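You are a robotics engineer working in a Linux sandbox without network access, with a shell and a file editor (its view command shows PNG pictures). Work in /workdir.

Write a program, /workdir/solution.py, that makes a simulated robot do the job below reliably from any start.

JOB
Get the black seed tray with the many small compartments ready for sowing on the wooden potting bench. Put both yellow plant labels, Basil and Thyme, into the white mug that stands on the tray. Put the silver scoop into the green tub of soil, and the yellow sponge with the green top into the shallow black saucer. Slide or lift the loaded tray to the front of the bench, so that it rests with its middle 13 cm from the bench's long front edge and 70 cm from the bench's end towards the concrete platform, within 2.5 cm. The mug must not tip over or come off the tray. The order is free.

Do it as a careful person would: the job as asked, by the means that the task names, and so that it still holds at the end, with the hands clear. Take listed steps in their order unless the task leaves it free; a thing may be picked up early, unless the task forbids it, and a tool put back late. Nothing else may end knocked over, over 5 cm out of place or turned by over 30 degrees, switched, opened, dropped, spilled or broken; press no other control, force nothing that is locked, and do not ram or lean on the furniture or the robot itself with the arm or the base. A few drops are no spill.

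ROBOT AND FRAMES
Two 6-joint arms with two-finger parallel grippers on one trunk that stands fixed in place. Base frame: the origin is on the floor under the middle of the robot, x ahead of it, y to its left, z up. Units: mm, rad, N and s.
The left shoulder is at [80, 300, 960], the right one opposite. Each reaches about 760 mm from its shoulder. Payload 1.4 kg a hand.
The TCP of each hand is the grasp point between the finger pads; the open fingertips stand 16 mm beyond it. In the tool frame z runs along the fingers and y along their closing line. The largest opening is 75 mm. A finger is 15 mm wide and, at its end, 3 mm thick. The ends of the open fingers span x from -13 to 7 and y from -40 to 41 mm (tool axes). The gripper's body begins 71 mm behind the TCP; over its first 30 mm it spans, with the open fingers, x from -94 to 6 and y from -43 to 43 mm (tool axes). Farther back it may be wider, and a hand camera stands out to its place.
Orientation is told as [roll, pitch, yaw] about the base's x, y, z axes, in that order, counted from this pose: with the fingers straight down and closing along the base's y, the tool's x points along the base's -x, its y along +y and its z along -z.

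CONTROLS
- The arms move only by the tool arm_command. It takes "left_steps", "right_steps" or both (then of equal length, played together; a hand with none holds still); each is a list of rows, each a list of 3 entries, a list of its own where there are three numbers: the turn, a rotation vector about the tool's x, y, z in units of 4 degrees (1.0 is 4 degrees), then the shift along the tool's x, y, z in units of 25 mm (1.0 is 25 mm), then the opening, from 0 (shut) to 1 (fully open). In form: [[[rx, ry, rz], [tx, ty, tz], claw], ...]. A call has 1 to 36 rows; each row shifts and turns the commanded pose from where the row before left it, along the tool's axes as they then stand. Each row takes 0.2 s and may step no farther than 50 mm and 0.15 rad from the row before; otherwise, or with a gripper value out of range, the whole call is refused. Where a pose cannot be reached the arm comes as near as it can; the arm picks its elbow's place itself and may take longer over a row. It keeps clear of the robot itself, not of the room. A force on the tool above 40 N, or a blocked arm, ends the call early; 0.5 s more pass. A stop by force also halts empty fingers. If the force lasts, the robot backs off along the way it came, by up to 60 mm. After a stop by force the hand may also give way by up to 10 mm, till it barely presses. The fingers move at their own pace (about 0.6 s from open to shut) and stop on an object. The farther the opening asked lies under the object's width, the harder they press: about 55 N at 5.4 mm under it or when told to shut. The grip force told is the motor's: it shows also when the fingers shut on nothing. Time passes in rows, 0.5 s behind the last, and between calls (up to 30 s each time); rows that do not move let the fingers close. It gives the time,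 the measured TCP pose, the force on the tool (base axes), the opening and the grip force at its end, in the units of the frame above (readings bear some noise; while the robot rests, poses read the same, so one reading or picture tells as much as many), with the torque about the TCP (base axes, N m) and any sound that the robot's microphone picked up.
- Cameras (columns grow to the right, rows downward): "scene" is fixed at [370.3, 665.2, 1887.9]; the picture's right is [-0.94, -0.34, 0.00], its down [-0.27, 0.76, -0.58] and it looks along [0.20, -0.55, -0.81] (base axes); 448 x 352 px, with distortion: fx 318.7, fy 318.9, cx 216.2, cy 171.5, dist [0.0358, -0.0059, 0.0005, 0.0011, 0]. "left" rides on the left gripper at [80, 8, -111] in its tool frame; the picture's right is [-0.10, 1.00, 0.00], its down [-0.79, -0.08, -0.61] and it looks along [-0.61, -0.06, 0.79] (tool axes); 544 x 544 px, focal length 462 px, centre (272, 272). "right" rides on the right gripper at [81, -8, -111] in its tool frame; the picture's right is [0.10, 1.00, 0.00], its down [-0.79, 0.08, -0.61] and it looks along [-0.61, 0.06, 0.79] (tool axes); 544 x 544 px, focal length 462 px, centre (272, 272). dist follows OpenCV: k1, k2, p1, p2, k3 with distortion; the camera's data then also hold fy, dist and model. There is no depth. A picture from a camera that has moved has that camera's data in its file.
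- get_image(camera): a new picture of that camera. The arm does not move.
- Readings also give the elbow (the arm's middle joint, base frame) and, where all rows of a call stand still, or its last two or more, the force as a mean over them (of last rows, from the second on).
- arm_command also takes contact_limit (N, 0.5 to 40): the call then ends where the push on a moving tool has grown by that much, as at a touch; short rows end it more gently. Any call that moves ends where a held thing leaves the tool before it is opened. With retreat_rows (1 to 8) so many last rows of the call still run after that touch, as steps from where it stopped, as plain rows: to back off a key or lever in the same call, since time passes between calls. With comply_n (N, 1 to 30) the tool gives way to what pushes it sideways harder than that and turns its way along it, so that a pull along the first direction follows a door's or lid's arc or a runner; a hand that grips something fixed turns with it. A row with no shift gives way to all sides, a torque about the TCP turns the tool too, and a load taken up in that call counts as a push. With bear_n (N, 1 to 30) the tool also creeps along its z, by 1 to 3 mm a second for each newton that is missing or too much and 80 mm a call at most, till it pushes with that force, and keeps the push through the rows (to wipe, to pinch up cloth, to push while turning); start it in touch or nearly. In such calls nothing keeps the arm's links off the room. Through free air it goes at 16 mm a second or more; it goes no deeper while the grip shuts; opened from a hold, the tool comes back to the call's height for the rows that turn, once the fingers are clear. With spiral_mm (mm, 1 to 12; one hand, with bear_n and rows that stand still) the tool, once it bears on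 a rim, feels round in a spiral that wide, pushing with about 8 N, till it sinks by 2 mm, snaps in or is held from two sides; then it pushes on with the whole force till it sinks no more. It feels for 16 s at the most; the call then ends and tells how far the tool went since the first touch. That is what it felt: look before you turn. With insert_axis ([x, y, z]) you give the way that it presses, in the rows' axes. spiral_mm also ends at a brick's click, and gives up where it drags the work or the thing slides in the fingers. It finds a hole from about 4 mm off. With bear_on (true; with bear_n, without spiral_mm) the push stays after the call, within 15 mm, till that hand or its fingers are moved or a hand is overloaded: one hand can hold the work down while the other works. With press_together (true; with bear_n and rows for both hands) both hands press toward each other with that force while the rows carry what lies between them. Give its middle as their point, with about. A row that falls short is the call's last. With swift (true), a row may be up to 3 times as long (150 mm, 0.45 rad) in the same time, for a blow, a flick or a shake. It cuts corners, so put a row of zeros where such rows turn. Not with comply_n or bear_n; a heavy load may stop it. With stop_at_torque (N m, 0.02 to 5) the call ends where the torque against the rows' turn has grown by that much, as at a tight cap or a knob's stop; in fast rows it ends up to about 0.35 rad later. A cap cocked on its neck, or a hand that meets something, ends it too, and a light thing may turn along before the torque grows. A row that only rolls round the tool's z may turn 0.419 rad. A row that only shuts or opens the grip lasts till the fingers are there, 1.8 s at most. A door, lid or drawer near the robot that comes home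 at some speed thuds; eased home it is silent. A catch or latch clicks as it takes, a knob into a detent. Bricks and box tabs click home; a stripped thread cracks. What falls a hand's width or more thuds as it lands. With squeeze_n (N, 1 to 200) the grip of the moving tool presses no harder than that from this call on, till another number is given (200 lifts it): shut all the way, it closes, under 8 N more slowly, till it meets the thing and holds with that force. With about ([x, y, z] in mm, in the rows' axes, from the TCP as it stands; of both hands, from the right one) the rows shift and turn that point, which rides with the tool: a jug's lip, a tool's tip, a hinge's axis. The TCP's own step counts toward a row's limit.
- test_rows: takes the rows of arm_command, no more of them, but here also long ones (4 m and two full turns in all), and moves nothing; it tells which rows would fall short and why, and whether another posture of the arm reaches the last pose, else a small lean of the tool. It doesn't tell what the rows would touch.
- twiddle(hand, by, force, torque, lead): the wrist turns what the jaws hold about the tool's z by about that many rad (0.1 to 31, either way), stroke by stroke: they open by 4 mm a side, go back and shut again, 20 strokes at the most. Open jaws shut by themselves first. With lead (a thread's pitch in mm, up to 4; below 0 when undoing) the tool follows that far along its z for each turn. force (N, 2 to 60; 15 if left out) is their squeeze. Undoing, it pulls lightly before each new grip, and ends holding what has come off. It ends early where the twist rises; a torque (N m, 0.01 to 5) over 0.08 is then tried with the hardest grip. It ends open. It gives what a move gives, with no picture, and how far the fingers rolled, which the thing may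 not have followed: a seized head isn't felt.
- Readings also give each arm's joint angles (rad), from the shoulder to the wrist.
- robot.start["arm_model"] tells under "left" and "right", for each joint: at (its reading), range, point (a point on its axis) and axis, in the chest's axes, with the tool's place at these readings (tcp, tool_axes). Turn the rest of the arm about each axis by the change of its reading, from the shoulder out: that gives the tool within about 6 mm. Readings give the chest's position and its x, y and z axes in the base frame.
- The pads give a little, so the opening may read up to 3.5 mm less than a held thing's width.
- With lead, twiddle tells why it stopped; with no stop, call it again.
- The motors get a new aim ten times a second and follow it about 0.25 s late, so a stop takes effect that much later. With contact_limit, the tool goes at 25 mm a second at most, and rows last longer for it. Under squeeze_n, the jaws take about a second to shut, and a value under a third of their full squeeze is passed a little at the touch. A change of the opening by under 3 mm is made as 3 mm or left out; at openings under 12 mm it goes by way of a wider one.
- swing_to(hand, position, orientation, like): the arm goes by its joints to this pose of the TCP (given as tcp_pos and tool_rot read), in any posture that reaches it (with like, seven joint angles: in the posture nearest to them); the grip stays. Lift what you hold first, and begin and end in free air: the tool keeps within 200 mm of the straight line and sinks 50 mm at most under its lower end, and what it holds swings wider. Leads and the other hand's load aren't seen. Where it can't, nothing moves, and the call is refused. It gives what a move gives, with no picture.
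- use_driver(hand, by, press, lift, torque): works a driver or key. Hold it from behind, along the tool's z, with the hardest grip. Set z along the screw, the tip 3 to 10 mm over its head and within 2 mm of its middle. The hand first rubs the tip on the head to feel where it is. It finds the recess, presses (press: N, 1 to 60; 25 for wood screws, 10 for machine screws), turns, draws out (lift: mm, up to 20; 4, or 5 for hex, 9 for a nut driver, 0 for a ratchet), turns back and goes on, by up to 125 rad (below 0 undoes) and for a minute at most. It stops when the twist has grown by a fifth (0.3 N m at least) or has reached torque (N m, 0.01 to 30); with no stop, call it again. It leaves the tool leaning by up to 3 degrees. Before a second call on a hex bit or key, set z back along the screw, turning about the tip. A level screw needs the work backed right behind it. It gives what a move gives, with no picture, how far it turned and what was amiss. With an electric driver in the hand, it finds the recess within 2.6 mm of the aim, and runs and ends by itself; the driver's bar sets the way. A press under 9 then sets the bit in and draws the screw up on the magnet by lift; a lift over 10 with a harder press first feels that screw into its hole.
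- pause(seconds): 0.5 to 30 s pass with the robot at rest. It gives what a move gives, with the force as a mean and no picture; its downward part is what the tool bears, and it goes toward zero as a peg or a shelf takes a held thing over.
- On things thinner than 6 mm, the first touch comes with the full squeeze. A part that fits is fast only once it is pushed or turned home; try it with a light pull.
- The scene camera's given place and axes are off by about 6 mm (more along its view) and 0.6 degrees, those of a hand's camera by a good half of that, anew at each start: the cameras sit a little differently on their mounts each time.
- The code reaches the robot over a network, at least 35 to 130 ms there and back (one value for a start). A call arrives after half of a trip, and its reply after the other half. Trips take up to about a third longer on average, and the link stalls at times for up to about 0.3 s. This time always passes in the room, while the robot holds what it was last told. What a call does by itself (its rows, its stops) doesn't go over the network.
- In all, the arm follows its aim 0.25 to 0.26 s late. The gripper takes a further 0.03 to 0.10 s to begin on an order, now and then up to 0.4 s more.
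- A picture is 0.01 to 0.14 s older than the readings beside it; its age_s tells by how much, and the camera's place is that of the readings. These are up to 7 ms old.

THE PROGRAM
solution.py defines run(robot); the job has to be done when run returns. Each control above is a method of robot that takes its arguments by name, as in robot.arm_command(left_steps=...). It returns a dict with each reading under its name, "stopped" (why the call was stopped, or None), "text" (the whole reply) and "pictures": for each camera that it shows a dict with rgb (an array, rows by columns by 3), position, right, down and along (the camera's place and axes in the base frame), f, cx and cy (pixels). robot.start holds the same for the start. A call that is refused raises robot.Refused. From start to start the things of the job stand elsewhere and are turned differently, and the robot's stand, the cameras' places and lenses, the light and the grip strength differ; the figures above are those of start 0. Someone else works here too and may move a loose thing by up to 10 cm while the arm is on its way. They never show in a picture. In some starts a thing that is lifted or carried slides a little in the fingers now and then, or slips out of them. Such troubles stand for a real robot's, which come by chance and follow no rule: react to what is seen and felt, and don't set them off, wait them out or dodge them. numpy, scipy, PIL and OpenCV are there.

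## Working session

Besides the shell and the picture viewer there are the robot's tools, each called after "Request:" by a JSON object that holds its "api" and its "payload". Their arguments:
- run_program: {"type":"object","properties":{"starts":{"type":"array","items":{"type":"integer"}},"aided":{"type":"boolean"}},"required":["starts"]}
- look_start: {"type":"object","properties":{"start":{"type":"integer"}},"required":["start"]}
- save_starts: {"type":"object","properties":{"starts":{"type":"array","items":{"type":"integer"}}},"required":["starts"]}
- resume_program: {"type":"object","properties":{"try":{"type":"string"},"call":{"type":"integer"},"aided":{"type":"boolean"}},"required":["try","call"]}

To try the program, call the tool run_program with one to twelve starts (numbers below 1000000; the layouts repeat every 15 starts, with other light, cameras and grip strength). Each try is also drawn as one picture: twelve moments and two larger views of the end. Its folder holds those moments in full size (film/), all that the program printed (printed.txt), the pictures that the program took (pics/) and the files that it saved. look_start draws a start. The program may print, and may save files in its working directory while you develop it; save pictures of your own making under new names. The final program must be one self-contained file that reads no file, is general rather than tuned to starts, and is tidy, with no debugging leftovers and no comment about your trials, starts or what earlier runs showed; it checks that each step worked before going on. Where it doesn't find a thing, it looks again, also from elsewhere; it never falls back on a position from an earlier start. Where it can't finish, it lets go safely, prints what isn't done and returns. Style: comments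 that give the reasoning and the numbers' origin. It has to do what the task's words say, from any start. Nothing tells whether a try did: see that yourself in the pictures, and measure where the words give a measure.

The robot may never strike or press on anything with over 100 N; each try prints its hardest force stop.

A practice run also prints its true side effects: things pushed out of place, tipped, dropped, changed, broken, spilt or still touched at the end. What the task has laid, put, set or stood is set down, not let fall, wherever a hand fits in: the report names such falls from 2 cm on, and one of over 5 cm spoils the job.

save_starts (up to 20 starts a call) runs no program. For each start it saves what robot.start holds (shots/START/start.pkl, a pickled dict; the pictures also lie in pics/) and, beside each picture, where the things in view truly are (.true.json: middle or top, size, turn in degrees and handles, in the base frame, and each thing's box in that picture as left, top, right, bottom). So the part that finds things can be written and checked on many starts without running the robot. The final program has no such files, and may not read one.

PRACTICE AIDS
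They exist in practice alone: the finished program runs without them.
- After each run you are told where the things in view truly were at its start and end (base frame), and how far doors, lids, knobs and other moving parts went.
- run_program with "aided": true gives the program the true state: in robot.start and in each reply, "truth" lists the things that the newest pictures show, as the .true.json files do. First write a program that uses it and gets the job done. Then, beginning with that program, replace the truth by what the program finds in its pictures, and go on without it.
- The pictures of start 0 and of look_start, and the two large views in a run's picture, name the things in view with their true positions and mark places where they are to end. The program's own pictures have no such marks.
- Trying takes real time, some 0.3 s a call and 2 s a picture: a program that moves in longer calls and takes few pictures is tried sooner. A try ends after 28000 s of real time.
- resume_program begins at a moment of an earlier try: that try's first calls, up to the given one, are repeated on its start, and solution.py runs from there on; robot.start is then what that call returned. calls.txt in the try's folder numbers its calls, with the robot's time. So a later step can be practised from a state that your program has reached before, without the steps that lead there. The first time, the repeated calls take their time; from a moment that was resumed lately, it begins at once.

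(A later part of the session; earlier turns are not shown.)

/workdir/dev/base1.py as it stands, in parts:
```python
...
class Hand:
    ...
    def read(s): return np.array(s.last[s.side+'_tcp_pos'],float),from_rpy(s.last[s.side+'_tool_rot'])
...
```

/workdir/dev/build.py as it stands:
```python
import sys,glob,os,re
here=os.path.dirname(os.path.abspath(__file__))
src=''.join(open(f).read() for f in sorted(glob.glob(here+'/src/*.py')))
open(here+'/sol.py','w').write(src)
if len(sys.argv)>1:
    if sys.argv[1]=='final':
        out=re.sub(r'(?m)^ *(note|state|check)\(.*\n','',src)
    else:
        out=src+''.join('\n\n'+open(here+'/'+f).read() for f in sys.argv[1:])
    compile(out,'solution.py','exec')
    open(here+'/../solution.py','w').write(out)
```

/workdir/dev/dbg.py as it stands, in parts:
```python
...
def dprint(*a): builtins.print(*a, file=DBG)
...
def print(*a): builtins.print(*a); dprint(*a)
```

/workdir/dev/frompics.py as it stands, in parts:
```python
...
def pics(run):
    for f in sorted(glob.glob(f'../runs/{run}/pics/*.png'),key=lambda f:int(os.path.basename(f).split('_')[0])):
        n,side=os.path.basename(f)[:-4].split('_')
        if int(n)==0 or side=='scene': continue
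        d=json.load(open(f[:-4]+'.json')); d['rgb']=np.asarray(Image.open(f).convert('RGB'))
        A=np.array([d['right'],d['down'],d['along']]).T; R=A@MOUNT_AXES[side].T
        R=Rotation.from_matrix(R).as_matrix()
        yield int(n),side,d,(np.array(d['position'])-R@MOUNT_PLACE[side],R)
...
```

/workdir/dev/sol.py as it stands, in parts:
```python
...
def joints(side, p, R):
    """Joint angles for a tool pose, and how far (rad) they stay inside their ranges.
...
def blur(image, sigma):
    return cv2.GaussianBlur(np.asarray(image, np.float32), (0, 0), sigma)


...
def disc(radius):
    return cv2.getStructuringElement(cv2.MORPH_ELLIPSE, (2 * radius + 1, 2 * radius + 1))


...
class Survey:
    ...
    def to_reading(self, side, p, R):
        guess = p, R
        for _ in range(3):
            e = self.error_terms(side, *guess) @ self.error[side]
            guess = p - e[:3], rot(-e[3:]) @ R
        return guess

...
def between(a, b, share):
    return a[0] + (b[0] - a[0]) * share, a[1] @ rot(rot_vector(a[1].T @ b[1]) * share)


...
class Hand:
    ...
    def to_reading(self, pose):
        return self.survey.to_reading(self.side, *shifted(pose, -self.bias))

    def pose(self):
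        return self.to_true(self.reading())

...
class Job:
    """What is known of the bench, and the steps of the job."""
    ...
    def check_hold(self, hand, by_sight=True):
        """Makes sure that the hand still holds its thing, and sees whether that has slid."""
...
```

Request:
{"api": "run_program", "payload": {"starts": [79,80,81,82,83,84]}}

```text
start 79: the program ran to its end; ended at 966 s after 446 calls; force stops 0; side effects: none; picture: runs/026_start79/film.png
truly, at the start (base frame, mm): plant label middle [510.0, -170.0, 881.0], turned 1.0 degrees; enamel mug middle [597.0, 30.0, 970.0], turned 0.0 degrees; plant label middle [494.0, -221.0, 883.0], turned -76.0 degrees; soil scoop middle [487.0, 435.0, 901.0], turned 83.0 degrees; green soil tub middle [650.0, 410.0, 926.0], turned 0.0 degrees; sponge middle [646.0, -126.0, 896.0]; black pot saucer middle [630.0, -350.0, 892.0], turned 0.0 degrees; seed tray middle [602.0, 75.0, 905.0], turned 6.0 degrees; potting bench top top [760.0, -130.0, 880.0], turned -90.0 degrees; hand brush middle [540.0, -550.0, 919.0], turned -88.0 degrees; right potting bench drawer middle [680.0, -452.0, 741.0], slid to -0.0 (shut 0.0, open 385.0); left potting bench drawer middle [680.0, 193.0, 741.0], slid to 0.0 (shut 0.0, open 385.0)
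truly, at the end (base frame, mm): plant label middle [543.0, -155.0, 1014.0], turned 2.0 degrees; enamel mug middle [580.0, -123.0, 970.0], turned 1.0 degrees; plant label middle [563.0, -126.0, 976.0], turned -60.0 degrees; soil scoop middle [643.0, 441.0, 951.0], turned 101.0 degrees; green soil tub middle [650.0, 410.0, 926.0], turned 0.0 degrees; sponge middle [629.0, -348.0, 900.0]; black pot saucer middle [630.0, -350.0, 892.0], turned 0.0 degrees; seed tray middle [585.0, -78.0, 905.0], turned 7.0 degrees; potting bench top top [760.0, -130.0, 880.0], turned -90.0 degrees; hand brush middle [540.0, -550.0, 919.0], turned -88.0 degrees
truly, parts that move: right potting bench drawer slides from 0 (shut) to 385 (open) mm: -0 at the start, -0 to -0 on the way, -0 at the end; left potting bench drawer slides from 0 (shut) to 385 (open) mm: 0 at the start, 0 to 0 on the way, 0 at the end; desk fan vanes turns from 0 (shut) to 180 (open) degrees: 0 at the start, 0 to 0 on the way, 0 at the end; small spray bottle trigger turns from 0 (shut) to 20 (open) degrees: -0 at the start, -0 to -0 on the way, -0 at the end; desk fan speed dial turns from 0 (shut) to 120 (open) degrees: 0 at the start, 0 to 0 on the way, 0 at the end
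Looking again, as the right arm was stopped: stopped in row 25 (right hand): the held thing left the tool; the commanded pose is now the measured one.
Looking again, as the label was not found.
Looking again, as the label was not found.
Looking again, as the label was not found.
Not done: the labels are not both known to be in the mug.

start 80: the program ran to its end; ended at 1028 s after 470 calls; force stops 0; side effects: none; picture: runs/026_start80/film.png
truly, at the start (base frame, mm): plant label middle [510.0, -170.0, 883.0], turned 0.0 degrees; enamel mug middle [584.0, 56.0, 970.0], turned 0.0 degrees; plant label middle [503.0, -194.0, 881.0], turned 8.0 degrees; soil scoop middle [495.0, 390.0, 901.0], turned 90.0 degrees; green soil tub middle [657.0, 426.0, 926.0], turned 92.0 degrees; sponge middle [607.0, -197.0, 896.0]; black pot saucer middle [630.0, -350.0, 892.0], turned 0.0 degrees; seed tray middle [589.0, 101.0, 905.0], turned 6.0 degrees; potting bench top top [760.0, -130.0, 880.0], turned -90.0 degrees; hand brush middle [540.0, -550.0, 919.0], turned -88.0 degrees; left potting bench drawer middle [680.0, 193.0, 741.0], slid to 0.0 (shut 0.0, open 385.0); right potting bench drawer middle [680.0, -452.0, 741.0], slid to -0.0 (shut 0.0, open 385.0)
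truly, at the end (base frame, mm): plant label middle [569.0, -130.0, 976.0], turned -14.0 degrees; enamel mug middle [584.0, -126.0, 970.0], turned 1.0 degrees; plant label middle [566.0, -133.0, 980.0], turned -36.0 degrees; soil scoop middle [648.0, 462.0, 954.0], turned 108.0 degrees; green soil tub middle [656.0, 425.0, 926.0], turned 92.0 degrees; sponge middle [630.0, -352.0, 900.0]; black pot saucer middle [634.0, -350.0, 892.0], turned 0.0 degrees; seed tray middle [589.0, -82.0, 905.0], turned 7.0 degrees; potting bench top top [760.0, -130.0, 880.0], turned -90.0 degrees; hand brush middle [540.0, -550.0, 919.0], turned -88.0 degrees
truly, parts that move: left potting bench drawer slides from 0 (shut) to 385 (open) mm: 0 at the start, 0 to 0 on the way, 0 at the end; right potting bench drawer slides from 0 (shut) to 385 (open) mm: -0 at the start, -0 to -0 on the way, -0 at the end; desk fan speed dial turns from 0 (shut) to 120 (open) degrees: 0 at the start, 0 to 0 on the way, 0 at the end; desk fan vanes turns from 0 (shut) to 180 (open) degrees: 0 at the start, 0 to 0 on the way, 0 at the end; small spray bottle trigger turns from 0 (shut) to 20 (open) degrees: -0 at the start, -0 to -0 on the way, -0 at the end
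Looking again, as the right arm was stopped: stopped in row 11 (right hand): the held thing left the tool; the commanded pose is now the measured one.
Looking again, as the right arm was stopped: stopped in row 36 (right hand): the held thing left the tool; the commanded pose is now the measured one.
Looking again, as the label was not found.
Looking again, as the label was not found.
Not done: the labels are not both known to be in the mug.

start 81: the program ran to its end; ended at 533 s after 255 calls; force stops 0; side effects: none; picture: runs/026_start81/film.png
truly, at the start (base frame, mm): plant label middle [510.0, -270.0, 883.0], turned 0.0 degrees; enamel mug middle [580.0, -66.0, 970.0], turned 0.0 degrees; plant label middle [476.0, -294.0, 881.0], turned -2.0 degrees; soil scoop middle [495.0, 290.0, 901.0], turned 90.0 degrees; green soil tub middle [676.0, 412.0, 926.0], turned -1.0 degrees; sponge middle [693.0, -233.0, 896.0]; black pot saucer middle [630.0, -450.0, 892.0], turned 0.0 degrees; seed tray middle [585.0, -21.0, 905.0], turned 6.0 degrees; potting bench top top [760.0, -230.0, 880.0], turned -90.0 degrees; hand brush middle [540.0, -650.0, 919.0], turned -88.0 degrees; left potting bench drawer middle [680.0, 93.0, 741.0], slid to 0.0 (shut 0.0, open 385.0); right potting bench drawer middle [680.0, -552.0, 741.0], slid to -0.0 (shut 0.0, open 385.0)
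truly, at the end (base frame, mm): plant label middle [583.0, -213.0, 981.0], turned 116.0 degrees; enamel mug middle [580.0, -224.0, 970.0], turned 1.0 degrees; plant label middle [562.0, -221.0, 976.0], turned -98.0 degrees; soil scoop middle [656.0, 440.0, 952.0], turned 118.0 degrees; green soil tub middle [676.0, 412.0, 926.0], turned -1.0 degrees; sponge middle [636.0, -452.0, 900.0]; black pot saucer middle [630.0, -450.0, 892.0], turned 0.0 degrees; seed tray middle [583.0, -177.0, 905.0], turned 6.0 degrees; potting bench top top [760.0, -230.0, 880.0], turned -90.0 degrees; hand brush middle [540.0, -650.0, 919.0], turned -88.0 degrees
truly, parts that move: left potting bench drawer slides from 0 (shut) to 385 (open) mm: 0 at the start, 0 to 0 on the way, 0 at the end; right potting bench drawer slides from 0 (shut) to 385 (open) mm: -0 at the start, -0 to -0 on the way, -0 at the end; small spray bottle trigger turns from 0 (shut) to 20 (open) degrees: -0 at the start, -0 to -0 on the way, -0 at the end
The job is done.

start 82: the program ran to its end; ended at 754 s after 335 calls; force stops 0; side effects: none; picture: runs/026_start82/film.png
truly, at the start (base frame, mm): plant label middle [511.0, -268.0, 883.0], turned 3.0 degrees; enamel mug middle [578.0, -55.0, 970.0], turned 0.0 degrees; plant label middle [494.0, -295.0, 881.0], turned -75.0 degrees; soil scoop middle [479.0, 242.0, 901.0], turned 89.0 degrees; green soil tub middle [665.0, 337.0, 926.0], turned 168.0 degrees; sponge middle [679.0, -244.0, 896.0]; black pot saucer middle [630.0, -450.0, 892.0], turned 0.0 degrees; seed tray middle [583.0, -10.0, 905.0], turned 6.0 degrees; potting bench top top [760.0, -230.0, 880.0], turned -90.0 degrees; hand brush middle [540.0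, -650.0, 919.0], turned -88.0 degrees; right potting bench drawer middle [680.0, -552.0, 741.0], slid to -0.0 (shut 0.0, open 385.0)
truly, at the end (base frame, mm): plant label middle [559.0, -232.0, 977.0], turned -71.0 degrees; enamel mug middle [578.0, -232.0, 970.0], turned 0.0 degrees; soil scoop middle [676.0, 372.0, 953.0], turned 72.0 degrees; green soil tub middle [665.0, 337.0, 926.0], turned 168.0 degrees; sponge middle [631.0, -451.0, 900.0]; black pot saucer middle [630.0, -450.0, 892.0], turned 0.0 degrees; seed tray middle [582.0, -186.0, 905.0], turned 6.0 degrees; potting bench top top [760.0, -230.0, 880.0], turned -90.0 degrees; hand brush middle [540.0, -650.0, 919.0], turned -88.0 degrees
truly, parts that move: right potting bench drawer slides from 0 (shut) to 385 (open) mm: -0 at the start, -0 to -0 on the way, -0 at the end; left potting bench drawer slides from 0 (shut) to 385 (open) mm: 0 at the start, 0 to 0 on the way, 0 at the end; small spray bottle trigger turns from 0 (shut) to 20 (open) degrees: -0 at the start, -0 to -0 on the way, -0 at the end; desk fan speed dial turns from 0 (shut) to 120 (open) degrees: 0 at the start, 0 to 0 on the way, 0 at the end
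The job is done.

start 83: the program ran to its end; ended at 1390 s after 593 calls; force stops 0; side effects: none; picture: runs/026_start83/film.png
truly, at the start (base frame, mm): plant label middle [509.0, -170.0, 883.0], turned -2.0 degrees; enamel mug middle [645.0, 35.0, 970.0], turned 0.0 degrees; plant label middle [520.0, -230.0, 881.0], turned 0.0 degrees; soil scoop middle [495.0, 390.0, 901.0], turned 90.0 degrees; green soil tub middle [650.0, 410.0, 926.0], turned 0.0 degrees; sponge middle [650.0, -200.0, 896.0]; black pot saucer middle [630.0, -350.0, 892.0], turned 0.0 degrees; seed tray middle [650.0, 80.0, 905.0], turned 6.0 degrees; potting bench top top [760.0, -130.0, 880.0], turned -90.0 degrees; hand brush middle [540.0, -550.0, 919.0], turned -88.0 degrees; left potting bench drawer middle [680.0, 193.0, 741.0], slid to 0.0 (shut 0.0, open 385.0); right potting bench drawer middle [680.0, -452.0, 741.0], slid to -0.0 (shut 0.0, open 385.0)
truly, at the end (base frame, mm): enamel mug middle [584.0, -127.0, 970.0], turned 2.0 degrees; plant label middle [564.0, -130.0, 977.0], turned -73.0 degrees; soil scoop middle [640.0, 442.0, 952.0], turned 99.0 degrees; green soil tub middle [650.0, 410.0, 926.0], turned 0.0 degrees; sponge middle [633.0, -350.0, 900.0]; black pot saucer middle [630.0, -350.0, 892.0], turned 0.0 degrees; seed tray middle [587.0, -82.0, 905.0], turned 8.0 degrees; potting bench top top [760.0, -130.0, 880.0], turned -90.0 degrees; hand brush middle [540.0, -550.0, 919.0], turned -88.0 degrees
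truly, parts that move: left potting bench drawer slides from 0 (shut) to 385 (open) mm: 0 at the start, 0 to 0 on the way, 0 at the end; right potting bench drawer slides from 0 (shut) to 385 (open) mm: -0 at the start, -0 to -0 on the way, -0 at the end; desk fan vanes turns from 0 (shut) to 180 (open) degrees: 0 at the start, 0 to 0 on the way, 0 at the end; small spray bottle trigger turns from 0 (shut) to 20 (open) degrees: -0 at the start, -0 to -0 on the way, -0 at the end; desk fan speed dial turns from 0 (shut) to 120 (open) degrees: 0 at the start, 0 to 0 on the way, 0 at the end
Looking again, as the right arm was stopped: stopped in row 29 (right hand): the held thing left the tool; the commanded pose is now the measured one.
Looking again, as the scoop could not be gripped.
Looking again, as the right arm was stopped: stopped in row 33 (right hand): the held thing left the tool; the commanded pose is now the measured one.
Looking again, as the label was not found.
Looking again, as the label was not found.
Looking again, as the left arm was stopped: out of reach.
Not done: the labels are not both known to be in the mug.

start 84: the program ran to its end; ended at 806 s after 368 calls; force stops 0; side effects: none; picture: runs/026_start84/film.png
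truly, at the start (base frame, mm): plant label middle [562.0, -170.0, 883.0], turned 3.0 degrees; enamel mug middle [630.0, 54.0, 970.0], turned 0.0 degrees; plant label middle [545.0, -223.0, 881.0], turned -16.0 degrees; soil scoop middle [545.0, 390.0, 901.0], turned 90.0 degrees; green soil tub middle [710.0, 370.0, 926.0], turned 1.0 degrees; sponge middle [706.0, -110.0, 896.0]; black pot saucer middle [680.0, -350.0, 892.0], turned 0.0 degrees; seed tray middle [635.0, 99.0, 905.0], turned 6.0 degrees; potting bench top top [810.0, -130.0, 880.0], turned -90.0 degrees; hand brush middle [590.0, -550.0, 919.0], turned -88.0 degrees; left potting bench drawer middle [730.0, 193.0, 741.0], slid to 0.0 (shut 0.0, open 385.0); right potting bench drawer middle [730.0, -452.0, 741.0], slid to -0.0 (shut 0.0, open 385.0)
truly, at the end (base frame, mm): enamel mug middle [634.0, -127.0, 970.0], turned 7.0 degrees; plant label middle [609.0, -131.0, 983.0], turned -46.0 degrees; soil scoop middle [696.0, 398.0, 952.0], turned 106.0 degrees; green soil tub middle [710.0, 370.0, 926.0], turned 1.0 degrees; sponge middle [678.0, -353.0, 900.0]; black pot saucer middle [680.0, -350.0, 892.0], turned 0.0 degrees; seed tray middle [633.0, -81.0, 905.0], turned 14.0 degrees; hand brush middle [590.0, -551.0, 919.0], turned -88.0 degrees
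truly, parts that move: left potting bench drawer slides from 0 (shut) to 385 (open) mm: 0 at the start, 0 to 0 on the way, 0 at the end; right potting bench drawer slides from 0 (shut) to 385 (open) mm: -0 at the start, -0 to -0 on the way, -0 at the end; small spray bottle trigger turns from 0 (shut) to 20 (open) degrees: -0 at the start, -0 to -0 on the way, -0 at the end; desk fan speed dial turns from 0 (shut) to 120 (open) degrees: 0 at the start, 0 to 0 on the way, 0 at the end
Looking again, as the right arm was stopped: stopped in row 7 (right hand): the held thing left the tool; the commanded pose is now the measured one.
Looking again, as the tray did not arrive.
The job is done.
```

```bash
cd /workdir/dev; cat > u7.py <<'EOF'
from frompics import *
def hp(rgb):
    g=np.log(blur(rgb[...,:2].mean(2),0.7)+10); return g-blur(g,4)
ims=[];labs=[]
for run in sorted(os.path.basename(r) for r in glob.glob('../runs/02[346]_*')):
    P=list(pics(run))[22:30]
    # the two pictures with the sponge held: after the lift, and over the saucer
    idx=[k for k,p in enumerate(P) if p[1]=='right' and p[3][0][2]<960]
    A=B=None
    for a,b in zip(P,P[1:]):
        if a[1]==b[1]=='right' and 925<a[3][0][2]<955 and 925<b[3][0][2]<965 and np.linalg.norm(a[3][0]-b[3][0])>90: A,B=a,b; break
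    lost=open(f'../runs/{run}/printed.txt').read().count('left the tool')
    if A is None: print(run,'-',lost); continue
    def cen(rgb):
        r,g,b=blur(rgb,1).transpose(2,0,1); m=((g-np.maximum(r,b))/(g+15)>0.05).astype(np.uint8); m[:, :150]=0; m[:,400:]=0
        m=cv2.morphologyEx(m,cv2.MORPH_OPEN,disc(8)); return cv2.erode(m,disc(8))
    m=cen(A[2]['rgb']); ys,xs=np.nonzero(m)
    if len(ys)<500: print(run,'nomask',lost); continue
    cy,cx=int(ys.mean()),int(xs.mean()); t=hp(A[2]['rgb'])[cy-25:cy+25,cx-35:cx+35]
    _,q,_,p=cv2.minMaxLoc(cv2.matchTemplate(hp(B[2]['rgb']),t,cv2.TM_CCOEFF_NORMED))
    print(run[2:],'sponge px',(p[0]-cx+35,p[1]-cy+25),'q %.2f'%q,'losses',lost)
EOF
python3 u7.py; for s in 79 80 83 84; do echo $s; awk '{d=$2-p; if (d>7.3 && d<8.3 && q<1e9) printf "call %s t=%s (prev dt %.1f); ", $1,$2,pd; p=$2; pd=d}' ../runs/026_start$s/calls.txt | cut -c1-400; echo; done
```

```text
3_start67 sponge px (3, 1) q 0.89 losses 0
3_start68 sponge px (0, 0) q 0.65 losses 0
023_start69 - 0
023_start70 - 0
3_start71 sponge px (0, 0) q 0.49 losses 0
3_start72 sponge px (0, 0) q 0.93 losses 0
024_start73 - 0
024_start74 - 1
4_start75 sponge px (2, -1) q 0.84 losses 1
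4_start76 sponge px (1, 0) q 0.92 losses 1
4_start77 sponge px (1, 0) q 0.80 losses 0
024_start78 - 0
6_start79 sponge px (0, 0) q 0.93 losses 1
026_start80 - 2
026_start81 - 0
6_start82 sponge px (-20, -7) q 0.56 losses 0
6_start83 sponge px (0, 0) q 0.86 losses 2
6_start84 sponge px (0, 0) q 0.96 losses 1
79
call 47 t=94.5 (prev dt 0.1); call 101 t=220.6 (prev dt 3.4); call 141 t=305.0 (prev dt 7.1); call 208 t=462.3 (prev dt 1.0); call 224 t=493.0 (prev dt 0.2); call 342 t=744.4 (prev dt 0.1); call 366 t=790.7 (prev dt 0.1); call 391 t=851.7 (prev dt 0.1); call 394 t=860.9 (prev dt 0.1); call 417 t=909.4 (prev dt 0.1); call 441 t=956.6 (prev dt 0.1); 

80
call 23 t=48.2 (prev dt 0.1); call 47 t=95.2 (prev dt 0.2); call 84 t=182.6 (prev dt 2.3); call 122 t=255.6 (prev dt 1.3); call 144 t=316.5 (prev dt 4.3); call 169 t=366.1 (prev dt 0.1); call 193 t=412.9 (prev dt 0.1); call 212 t=474.6 (prev dt 1.0); call 229 t=505.1 (prev dt 0.2); call 248 t=555.9 (prev dt 0.1); call 249 t=563.8 (prev dt 8.3); call 297 t=660.3 (prev dt 0.1); call 321 t=715.4 (pre

83
call 23 t=47.8 (prev dt 0.1); call 47 t=94.2 (prev dt 0.1); call 85 t=172.1 (prev dt 3.6); call 101 t=210.4 (prev dt 7.0); call 125 t=260.0 (prev dt 0.1); call 149 t=306.8 (prev dt 0.1); call 168 t=367.2 (prev dt 1.2); call 170 t=378.9 (prev dt 3.8); call 173 t=387.9 (prev dt 0.1); call 176 t=397.0 (prev dt 0.1); call 181 t=418.0 (prev dt 3.4); call 193 t=440.3 (prev dt 1.6); call 195 t=451.6 (pre

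84
call 23 t=48.9 (prev dt 0.2); call 47 t=96.6 (prev dt 0.1); call 85 t=179.3 (prev dt 3.7); call 100 t=210.7 (prev dt 0.2); call 107 t=227.0 (prev dt 2.8); call 190 t=411.1 (prev dt 0.1); call 207 t=455.6 (prev dt 0.1); call 219 t=478.4 (prev dt 0.2); call 240 t=531.1 (prev dt 0.1); call 290 t=640.3 (prev dt 0.2); call 339 t=749.6 (prev dt 0.1); call 363 t=795.8 (prev dt 0.2); 
```

```bash
cd /workdir/dev; cat > cycle.py <<'EOF'
_go = Job.go
def _go2(self, hand, pose, near=None, step=32):
    if near and hand.held:
        kind = hand.held.kind; p0 = hand.pose(); t0 = hand.reply['time_s']
        if kind is Label: p1 = (between(p0, pose, 0.3)[0] * [1, 1, 0] + [0, 0, pose[0][2]], pose[1])
        else: p1 = (p0[0] + [-60, 0, 170], p0[1])
        if joints(hand.side, *hand.to_reading(p1))[1] < 0.02: p1 = between(p0, p1, 0.8)
        for k in range(5):
            for tag, p in (('up', p1), ('down', p0)):
                try: _go(self, hand, p, near, step)
                except Failed as e:
                    print('CYCLE', kind.name, hand.held.width, 'lost', k, tag, str(e)[26:52], 't %.0f' % (hand.reply['time_s'] - t0), 'z %.0f' % hand.pose()[0][2]); raise
            if kind is Sponge: self.check_hold(hand)
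        print('CYCLE', kind.name, hand.held.width, 'kept', hand.reply[hand.side + '_grip_force'])
    return _go(self, hand, pose, near, step)
Job.go = _go2
class Halt(BaseException): pass
def _halt(self): raise Halt()
Job.put_scoop = lambda self: None
Job.slide_tray = _halt
_run = run
def run(robot):
    try: _run(robot)
    except Halt: pass
def print(*a):
    dprint(*a)
    if a[0] == 'CYCLE': builtins.print(*a)
EOF
python3 build.py dbg.py cycle.py
```

```text
(no output)
```

Request:
{"api": "run_program", "payload": {"starts": [73,80,81,83], "aided": true}}

```text
start 73: the program ran to its end; ended at 162 s after 83 calls; force stops 0; side effects: sponge is still touched; picture: runs/027_start73/film.png
truly, at the start (base frame, mm): plant label middle [510.0, -120.0, 883.0], turned 0.0 degrees; enamel mug middle [576.0, 90.0, 970.0], turned 0.0 degrees; plant label middle [494.0, -144.0, 881.0], turned -110.0 degrees; soil scoop middle [491.0, 409.0, 901.0], turned -88.0 degrees; green soil tub middle [664.0, 456.0, 926.0], turned -75.0 degrees; sponge middle [641.0, -93.0, 896.0]; black pot saucer middle [630.0, -300.0, 892.0], turned 0.0 degrees; seed tray middle [581.0, 135.0, 905.0], turned 6.0 degrees; potting bench top top [760.0, -80.0, 880.0], turned -90.0 degrees; hand brush middle [540.0, -500.0, 919.0], turned -88.0 degrees; left potting bench drawer middle [680.0, 243.0, 741.0], slid to 0.0 (shut 0.0, open 385.0); right potting bench drawer middle [680.0, -402.0, 741.0], slid to -0.0 (shut 0.0, open 385.0)
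truly, at the end (base frame, mm): plant label middle [510.0, -120.0, 883.0], turned 0.0 degrees; enamel mug middle [576.0, 90.0, 970.0], turned 0.0 degrees; plant label middle [494.0, -144.0, 881.0], turned -110.0 degrees; soil scoop middle [491.0, 409.0, 901.0], turned -88.0 degrees; green soil tub middle [664.0, 456.0, 926.0], turned -75.0 degrees; sponge middle [600.0, -104.0, 997.0]; black pot saucer middle [630.0, -300.0, 892.0], turned 0.0 degrees; seed tray middle [581.0, 135.0, 905.0], turned 6.0 degrees; potting bench top top [760.0, -80.0, 880.0], turned -90.0 degrees; measuring jug middle [870.0, -180.0, 952.0], turned -60.0 degrees; small spray bottle middle [940.0, 0.0, 992.0], turned -80.0 degrees; small spray bottle trigger middle [935.0, 30.0, 1060.0], turned to -0.0 degrees (shut 0.0, open 20.0); lid middle [930.0, 170.0, 986.0], turned -90.0 degrees; bird seed tub middle [930.0, 170.0, 934.0], turned -90.0 degrees; hand brush middle [540.0, -500.0, 919.0], turned -88.0 degrees
truly, parts that move: left potting bench drawer slides from 0 (shut) to 385 (open) mm: 0 at the start, 0 to 0 on the way, 0 at the end; right potting bench drawer slides from 0 (shut) to 385 (open) mm: -0 at the start, -0 to -0 on the way, -0 at the end; desk fan speed dial turns from 0 (shut) to 120 (open) degrees: 0 at the start, 0 to 0 on the way, 0 at the end; desk fan vanes turns from 0 (shut) to 180 (open) degrees: 0 at the start, 0 to 0 on the way, 0 at the end; small spray bottle trigger turns from 0 (shut) to 20 (open) degrees: -0 at the start, -0 to -0 on the way, -0 at the end
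CYCLE sponge 60 lost 0 up  t 0 z 950

start 80: the program ran to its end; ended at 1331 s after 608 calls; force stops 0; side effects: none; picture: runs/027_start80/film.png
truly, at the start (base frame, mm): plant label middle [510.0, -170.0, 883.0], turned 0.0 degrees; enamel mug middle [584.0, 56.0, 970.0], turned 0.0 degrees; plant label middle [503.0, -194.0, 881.0], turned 8.0 degrees; soil scoop middle [495.0, 390.0, 901.0], turned 90.0 degrees; green soil tub middle [657.0, 426.0, 926.0], turned 92.0 degrees; sponge middle [607.0, -197.0, 896.0]; black pot saucer middle [630.0, -350.0, 892.0], turned 0.0 degrees; seed tray middle [589.0, 101.0, 905.0], turned 6.0 degrees; potting bench top top [760.0, -130.0, 880.0], turned -90.0 degrees; hand brush middle [540.0, -550.0, 919.0], turned -88.0 degrees; left potting bench drawer middle [680.0, 193.0, 741.0], slid to 0.0 (shut 0.0, open 385.0); right potting bench drawer middle [680.0, -452.0, 741.0], slid to -0.0 (shut 0.0, open 385.0)
truly, at the end (base frame, mm): plant label middle [567.0, 52.0, 976.0], turned -53.0 degrees; enamel mug middle [584.0, 56.0, 970.0], turned 0.0 degrees; plant label middle [660.0, -58.0, 881.0], turned -124.0 degrees; soil scoop middle [495.0, 390.0, 901.0], turned 90.0 degrees; green soil tub middle [657.0, 426.0, 926.0], turned 92.0 degrees; sponge middle [611.0, -193.0, 896.0]; black pot saucer middle [630.0, -350.0, 892.0], turned 0.0 degrees; seed tray middle [589.0, 101.0, 905.0], turned 6.0 degrees; potting bench top top [760.0, -130.0, 880.0], turned -90.0 degrees; hand brush middle [540.0, -550.0, 919.0], turned -88.0 degrees
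truly, parts that move: left potting bench drawer slides from 0 (shut) to 385 (open) mm: 0 at the start, 0 to 0 on the way, 0 at the end; right potting bench drawer slides from 0 (shut) to 385 (open) mm: -0 at the start, -0 to -0 on the way, -0 at the end; desk fan speed dial turns from 0 (shut) to 120 (open) degrees: 0 at the start, 0 to 0 on the way, 0 at the end; desk fan vanes turns from 0 (shut) to 180 (open) degrees: 0 at the start, 0 to 0 on the way, 0 at the end; small spray bottle trigger turns from 0 (shut) to 20 (open) degrees: -0 at the start, -0 to -0 on the way, -0 at the end
CYCLE sponge 60 lost 0 up  t 0 z 955
CYCLE label 62 kept 14.5
CYCLE label 35.5 lost 1 up  stopped in row 25 (right  t 20 z 1130
CYCLE sponge 60 lost 0 up  t 0 z 955
CYCLE sponge 60 lost 0 up  t 0 z 954
CYCLE sponge 60 lost 0 up  t 0 z 953

start 81: the program ran to its end; ended at 757 s after 316 calls; force stops 0; side effects: sponge is still touched; picture: runs/027_start81/film.png
truly, at the start (base frame, mm): plant label middle [510.0, -270.0, 883.0], turned 0.0 degrees; enamel mug middle [580.0, -66.0, 970.0], turned 0.0 degrees; plant label middle [476.0, -294.0, 881.0], turned -2.0 degrees; soil scoop middle [495.0, 290.0, 901.0], turned 90.0 degrees; green soil tub middle [676.0, 412.0, 926.0], turned -1.0 degrees; sponge middle [693.0, -233.0, 896.0]; black pot saucer middle [630.0, -450.0, 892.0], turned 0.0 degrees; seed tray middle [585.0, -21.0, 905.0], turned 6.0 degrees; potting bench top top [760.0, -230.0, 880.0], turned -90.0 degrees; hand brush middle [540.0, -650.0, 919.0], turned -88.0 degrees; left potting bench drawer middle [680.0, 93.0, 741.0], slid to 0.0 (shut 0.0, open 385.0); right potting bench drawer middle [680.0, -552.0, 741.0], slid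 to -0.0 (shut 0.0, open 385.0)
truly, at the end (base frame, mm): enamel mug middle [580.0, -66.0, 970.0], turned 0.0 degrees; plant label middle [561.0, -66.0, 976.0], turned -77.0 degrees; soil scoop middle [495.0, 290.0, 901.0], turned 90.0 degrees; green soil tub middle [676.0, 412.0, 926.0], turned -1.0 degrees; sponge middle [660.0, -233.0, 997.0]; black pot saucer middle [630.0, -450.0, 892.0], turned 0.0 degrees; seed tray middle [585.0, -21.0, 905.0], turned 6.0 degrees; potting bench top top [760.0, -230.0, 880.0], turned -90.0 degrees; measuring jug middle [870.0, -330.0, 952.0], turned -60.0 degrees; small spray bottle middle [940.0, -150.0, 992.0], turned -80.0 degrees; small spray bottle trigger middle [935.0, -120.0, 1060.0], turned to -0.0 degrees (shut 0.0, open 20.0); lid middle [930.0, 20.0, 986.0], turned -90.0 degrees; bird seed tub middle [930.0, 20.0, 934.0], turned -90.0 degrees
truly, parts that move: left potting bench drawer slides from 0 (shut) to 385 (open) mm: 0 at the start, 0 to 0 on the way, 0 at the end; right potting bench drawer slides from 0 (shut) to 385 (open) mm: -0 at the start, -0 to -0 on the way, -0 at the end; small spray bottle trigger turns from 0 (shut) to 20 (open) degrees: -0 at the start, -0 to -0 on the way, -0 at the end
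CYCLE sponge 60 lost 0 up  t 0 z 949
CYCLE label 11 kept 11.4
CYCLE label 35.5 kept 13.8
CYCLE sponge 60 lost 0 up  t 0 z 948
CYCLE sponge 60 lost 0 up  t 0 z 949

start 83: the program ran to its end; ended at 620 s after 273 calls; force stops 0; side effects: sponge is still touched; picture: runs/027_start83/film.png
truly, at the start (base frame, mm): plant label middle [509.0, -170.0, 883.0], turned -2.0 degrees; enamel mug middle [645.0, 35.0, 970.0], turned 0.0 degrees; plant label middle [520.0, -230.0, 881.0], turned 0.0 degrees; soil scoop middle [495.0, 390.0, 901.0], turned 90.0 degrees; green soil tub middle [650.0, 410.0, 926.0], turned 0.0 degrees; sponge middle [650.0, -200.0, 896.0]; black pot saucer middle [630.0, -350.0, 892.0], turned 0.0 degrees; seed tray middle [650.0, 80.0, 905.0], turned 6.0 degrees; potting bench top top [760.0, -130.0, 880.0], turned -90.0 degrees; hand brush middle [540.0, -550.0, 919.0], turned -88.0 degrees; left potting bench drawer middle [680.0, 193.0, 741.0], slid to 0.0 (shut 0.0, open 385.0); right potting bench drawer middle [680.0, -452.0, 741.0], slid to -0.0 (shut 0.0, open 385.0)
truly, at the end (base frame, mm): plant label middle [533.0, -99.0, 881.0], turned -3.0 degrees; enamel mug middle [645.0, 35.0, 970.0], turned 0.0 degrees; plant label middle [628.0, 37.0, 976.0], turned -116.0 degrees; soil scoop middle [495.0, 390.0, 901.0], turned 90.0 degrees; green soil tub middle [650.0, 410.0, 926.0], turned 0.0 degrees; sponge middle [607.0, -204.0, 1004.0]; black pot saucer middle [630.0, -350.0, 892.0], turned 0.0 degrees; seed tray middle [650.0, 80.0, 905.0], turned 6.0 degrees; potting bench top top [760.0, -130.0, 880.0], turned -90.0 degrees; measuring jug middle [870.0, -230.0, 952.0], turned -60.0 degrees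; small spray bottle middle [940.0, -50.0, 992.0], turned -80.0 degrees; small spray bottle trigger middle [935.0, -20.0, 1060.0], turned to -0.0 degrees (shut 0.0, open 20.0); hand brush middle [540.0, -550.0, 919.0], turned -88.0 degrees
truly, parts that move: left potting bench drawer slides from 0 (shut) to 385 (open) mm: 0 at the start, 0 to 0 on the way, 0 at the end; right potting bench drawer slides from 0 (shut) to 385 (open) mm: -0 at the start, -0 to -0 on the way, -0 at the end; desk fan vanes turns from 0 (shut) to 180 (open) degrees: 0 at the start, 0 to 0 on the way, 0 at the end; small spray bottle trigger turns from 0 (shut) to 20 (open) degrees: -0 at the start, -0 to -0 on the way, -0 at the end
CYCLE sponge 60 lost 0 up  t 0 z 941
CYCLE label 35.5 kept 14.3
CYCLE sponge 60 lost 0 up  t 0 z 937
```

```bash
cd /workdir/runs; for s in 73 83; do echo == $s; grep -v "^filled\|^corner\|^tray\|^mug\|^tub\|^saucer\|^brush\|^scoop\|^touch\|^down\|^survey" 027_start$s/debug.txt | cut -c1-150 | uniq -c | head -34; done
```

```text
== 73
      1 sponge [635.5 -98.2  40. ] 0.98
      1 labels [array([ 488.9, -148. ,  -20.6]), array([ 505.8, -124.2,   89.9])] 0.97
      1 plan right sponge [ 0.  0. 21.] [-40.   0.  -0.]
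      1 confirm sponge [ 1.  -0.2  0.6] 0.89 0.93 True
      1 confirm sponge [ 1.  -1.  -0.2] 0.73 0.78 True
      1 shut t 140.5 true [637.  -95.1 904.1] read-aim [0.9 1.  2.6] [-0.1 -0.2  0.1] roll -0.2 F [-6.8, -2.2, -2.1] open 49.0 5.6 None []
      1 hold 49.0 [-4.5  3.5 -2.5] 0.28 0.85
      1 CYCLE sponge 60 lost 0 up  t 0 z 950
     12 Looking again, as a pose is out of reach.
      1 The hands are not clear, as a pose is out of reach.
      1 Not done: the sponge is not in the saucer; the labels are not both known to be in the mug; the scoop is not in the tub; the tray with the mug is not i
== 83
      1 sponge [ 653.3 -194.3    0.5] 0.97
      1 labels [array([ 525.3, -225.6,   90.7]), array([ 514.3, -166.5,   89.8])] 0.97
      1 plan right sponge [ 0.  0. 21.] [-40.   0.  -0.]
      1 confirm sponge [ 0.9 -0.2  0. ] 0.95 0.94 True
      1 confirm sponge [0.6 0.  0.3] 0.82 0.82 True
      1 shut t 134.8 true [ 653.2 -194.7  899.1] read-aim [-0.3 -0.4 -6.3] [0.2 0.6 0.2] roll -0.2 F [4.8, 1.0, 0.5] open 52.0 5.4 None []
      1 hold 52.0 [ 0.   0.5 -1. ] 0.69 0.73
      1 CYCLE sponge 60 lost 0 up  t 0 z 941
      1 Looking again, as a pose is out of reach.
      1 sponge [ 659.  -194.     0.5] 0.97
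      1 labels [array([ 525.9, -225.8,   90.9]), array([ 515.1, -166.5,   89.6])] 0.98
      1 plan right label [35.  17.2 16.5] [-15.   0. -90.]
      1 confirm label [ 18.5  24.5 -22. ] 0.48 0.56 True
      1 labels [array([ 526.2, -225.7,   90.7]), array([531.2, -99.9,  93. ])] 0.98
      1 plan right label [35.  17.2 16.5] [-15.   0. -90.]
      1 confirm label [ 0.   0.  -0.2] 0.97 0.98 True
      1 confirm label [ 0.1 -0.1  0. ] 0.95 0.95 True
      1 shut t 336.0 true [ 509.2 -190.   895.8] read-aim [ 1.6  0.1 12.7] [ 0.9 -1.  -0. ] roll 0.4 F [-3.2, 0.1, 3.5] open 35.2 13.9 None []
      1 hold 35.2 [0.5 0.  0.5] 0.74 0.75
      1 CYCLE label 35.5 kept 14.3
      1 hold 35.2 [ 5.  -3.5 -7. ] 0.8 0.98
      1 confirm mug [ 0.7 -0.1  0. ] 0.09 0.1 True
      1 above t 410.9 true [ 622.4   61.7 1117.4] read-aim [ 1.7 -1.1 -9.2] [-0.2  0.8  0. ] roll 75.3 F [3.7, 2.1, 0.9] open 35.2 14.5 None []
      1   above truth [(array([-103., -139.,    1.]), 0, [880.0, 882.0]), (array([  4.,   9., 204.]), 75, [1033.0, 1135.0])] believed [  9.    6.  198.8]
      1 inside t 419.7 true [ 621.5   60.3 1064.2] read-aim [-2.1 -2.3 10.6] [ 0.1 -0.6  0.2] roll 75.5 F [0.2, 0.2, 1.3] open 35.2 14.4 None []
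      1   released truth [(array([-103., -139.,    1.]), 0, [880.0, 882.0]), (array([-1.,  2., 96.]), 52, [933.0, 1019.0])] believed None
      1 plan right label [33.6  0.  15.7] [-40.   0.  -0.]
      1 confirm label [-0.2  0.4  0.4] 0.97 0.98 True
      1 confirm label [-0.2  0.1  0.5] 0.96 0.97 True
      1 shut t 449.7 true [527.5 -68.  895.7] read-aim [-1.9 -0.6 14. ] [ 1.2  0.  -0.1] roll 0.4 F [-3.5, -1.3, 2.7] open 61.3 12.4 None []
      1 Looking again, as the right arm was stopped: stopped in row 11 (right hand): the held thing left the tool; the commanded pose is now the measured one.
      1 sponge [ 659.3 -193.6    0.2] 0.97
      1 labels [array([537.6, -94. ,  87.9])] 0.97
      1 plan right sponge [ 0.  0. 21.] [-40.   0.  -0.]
```

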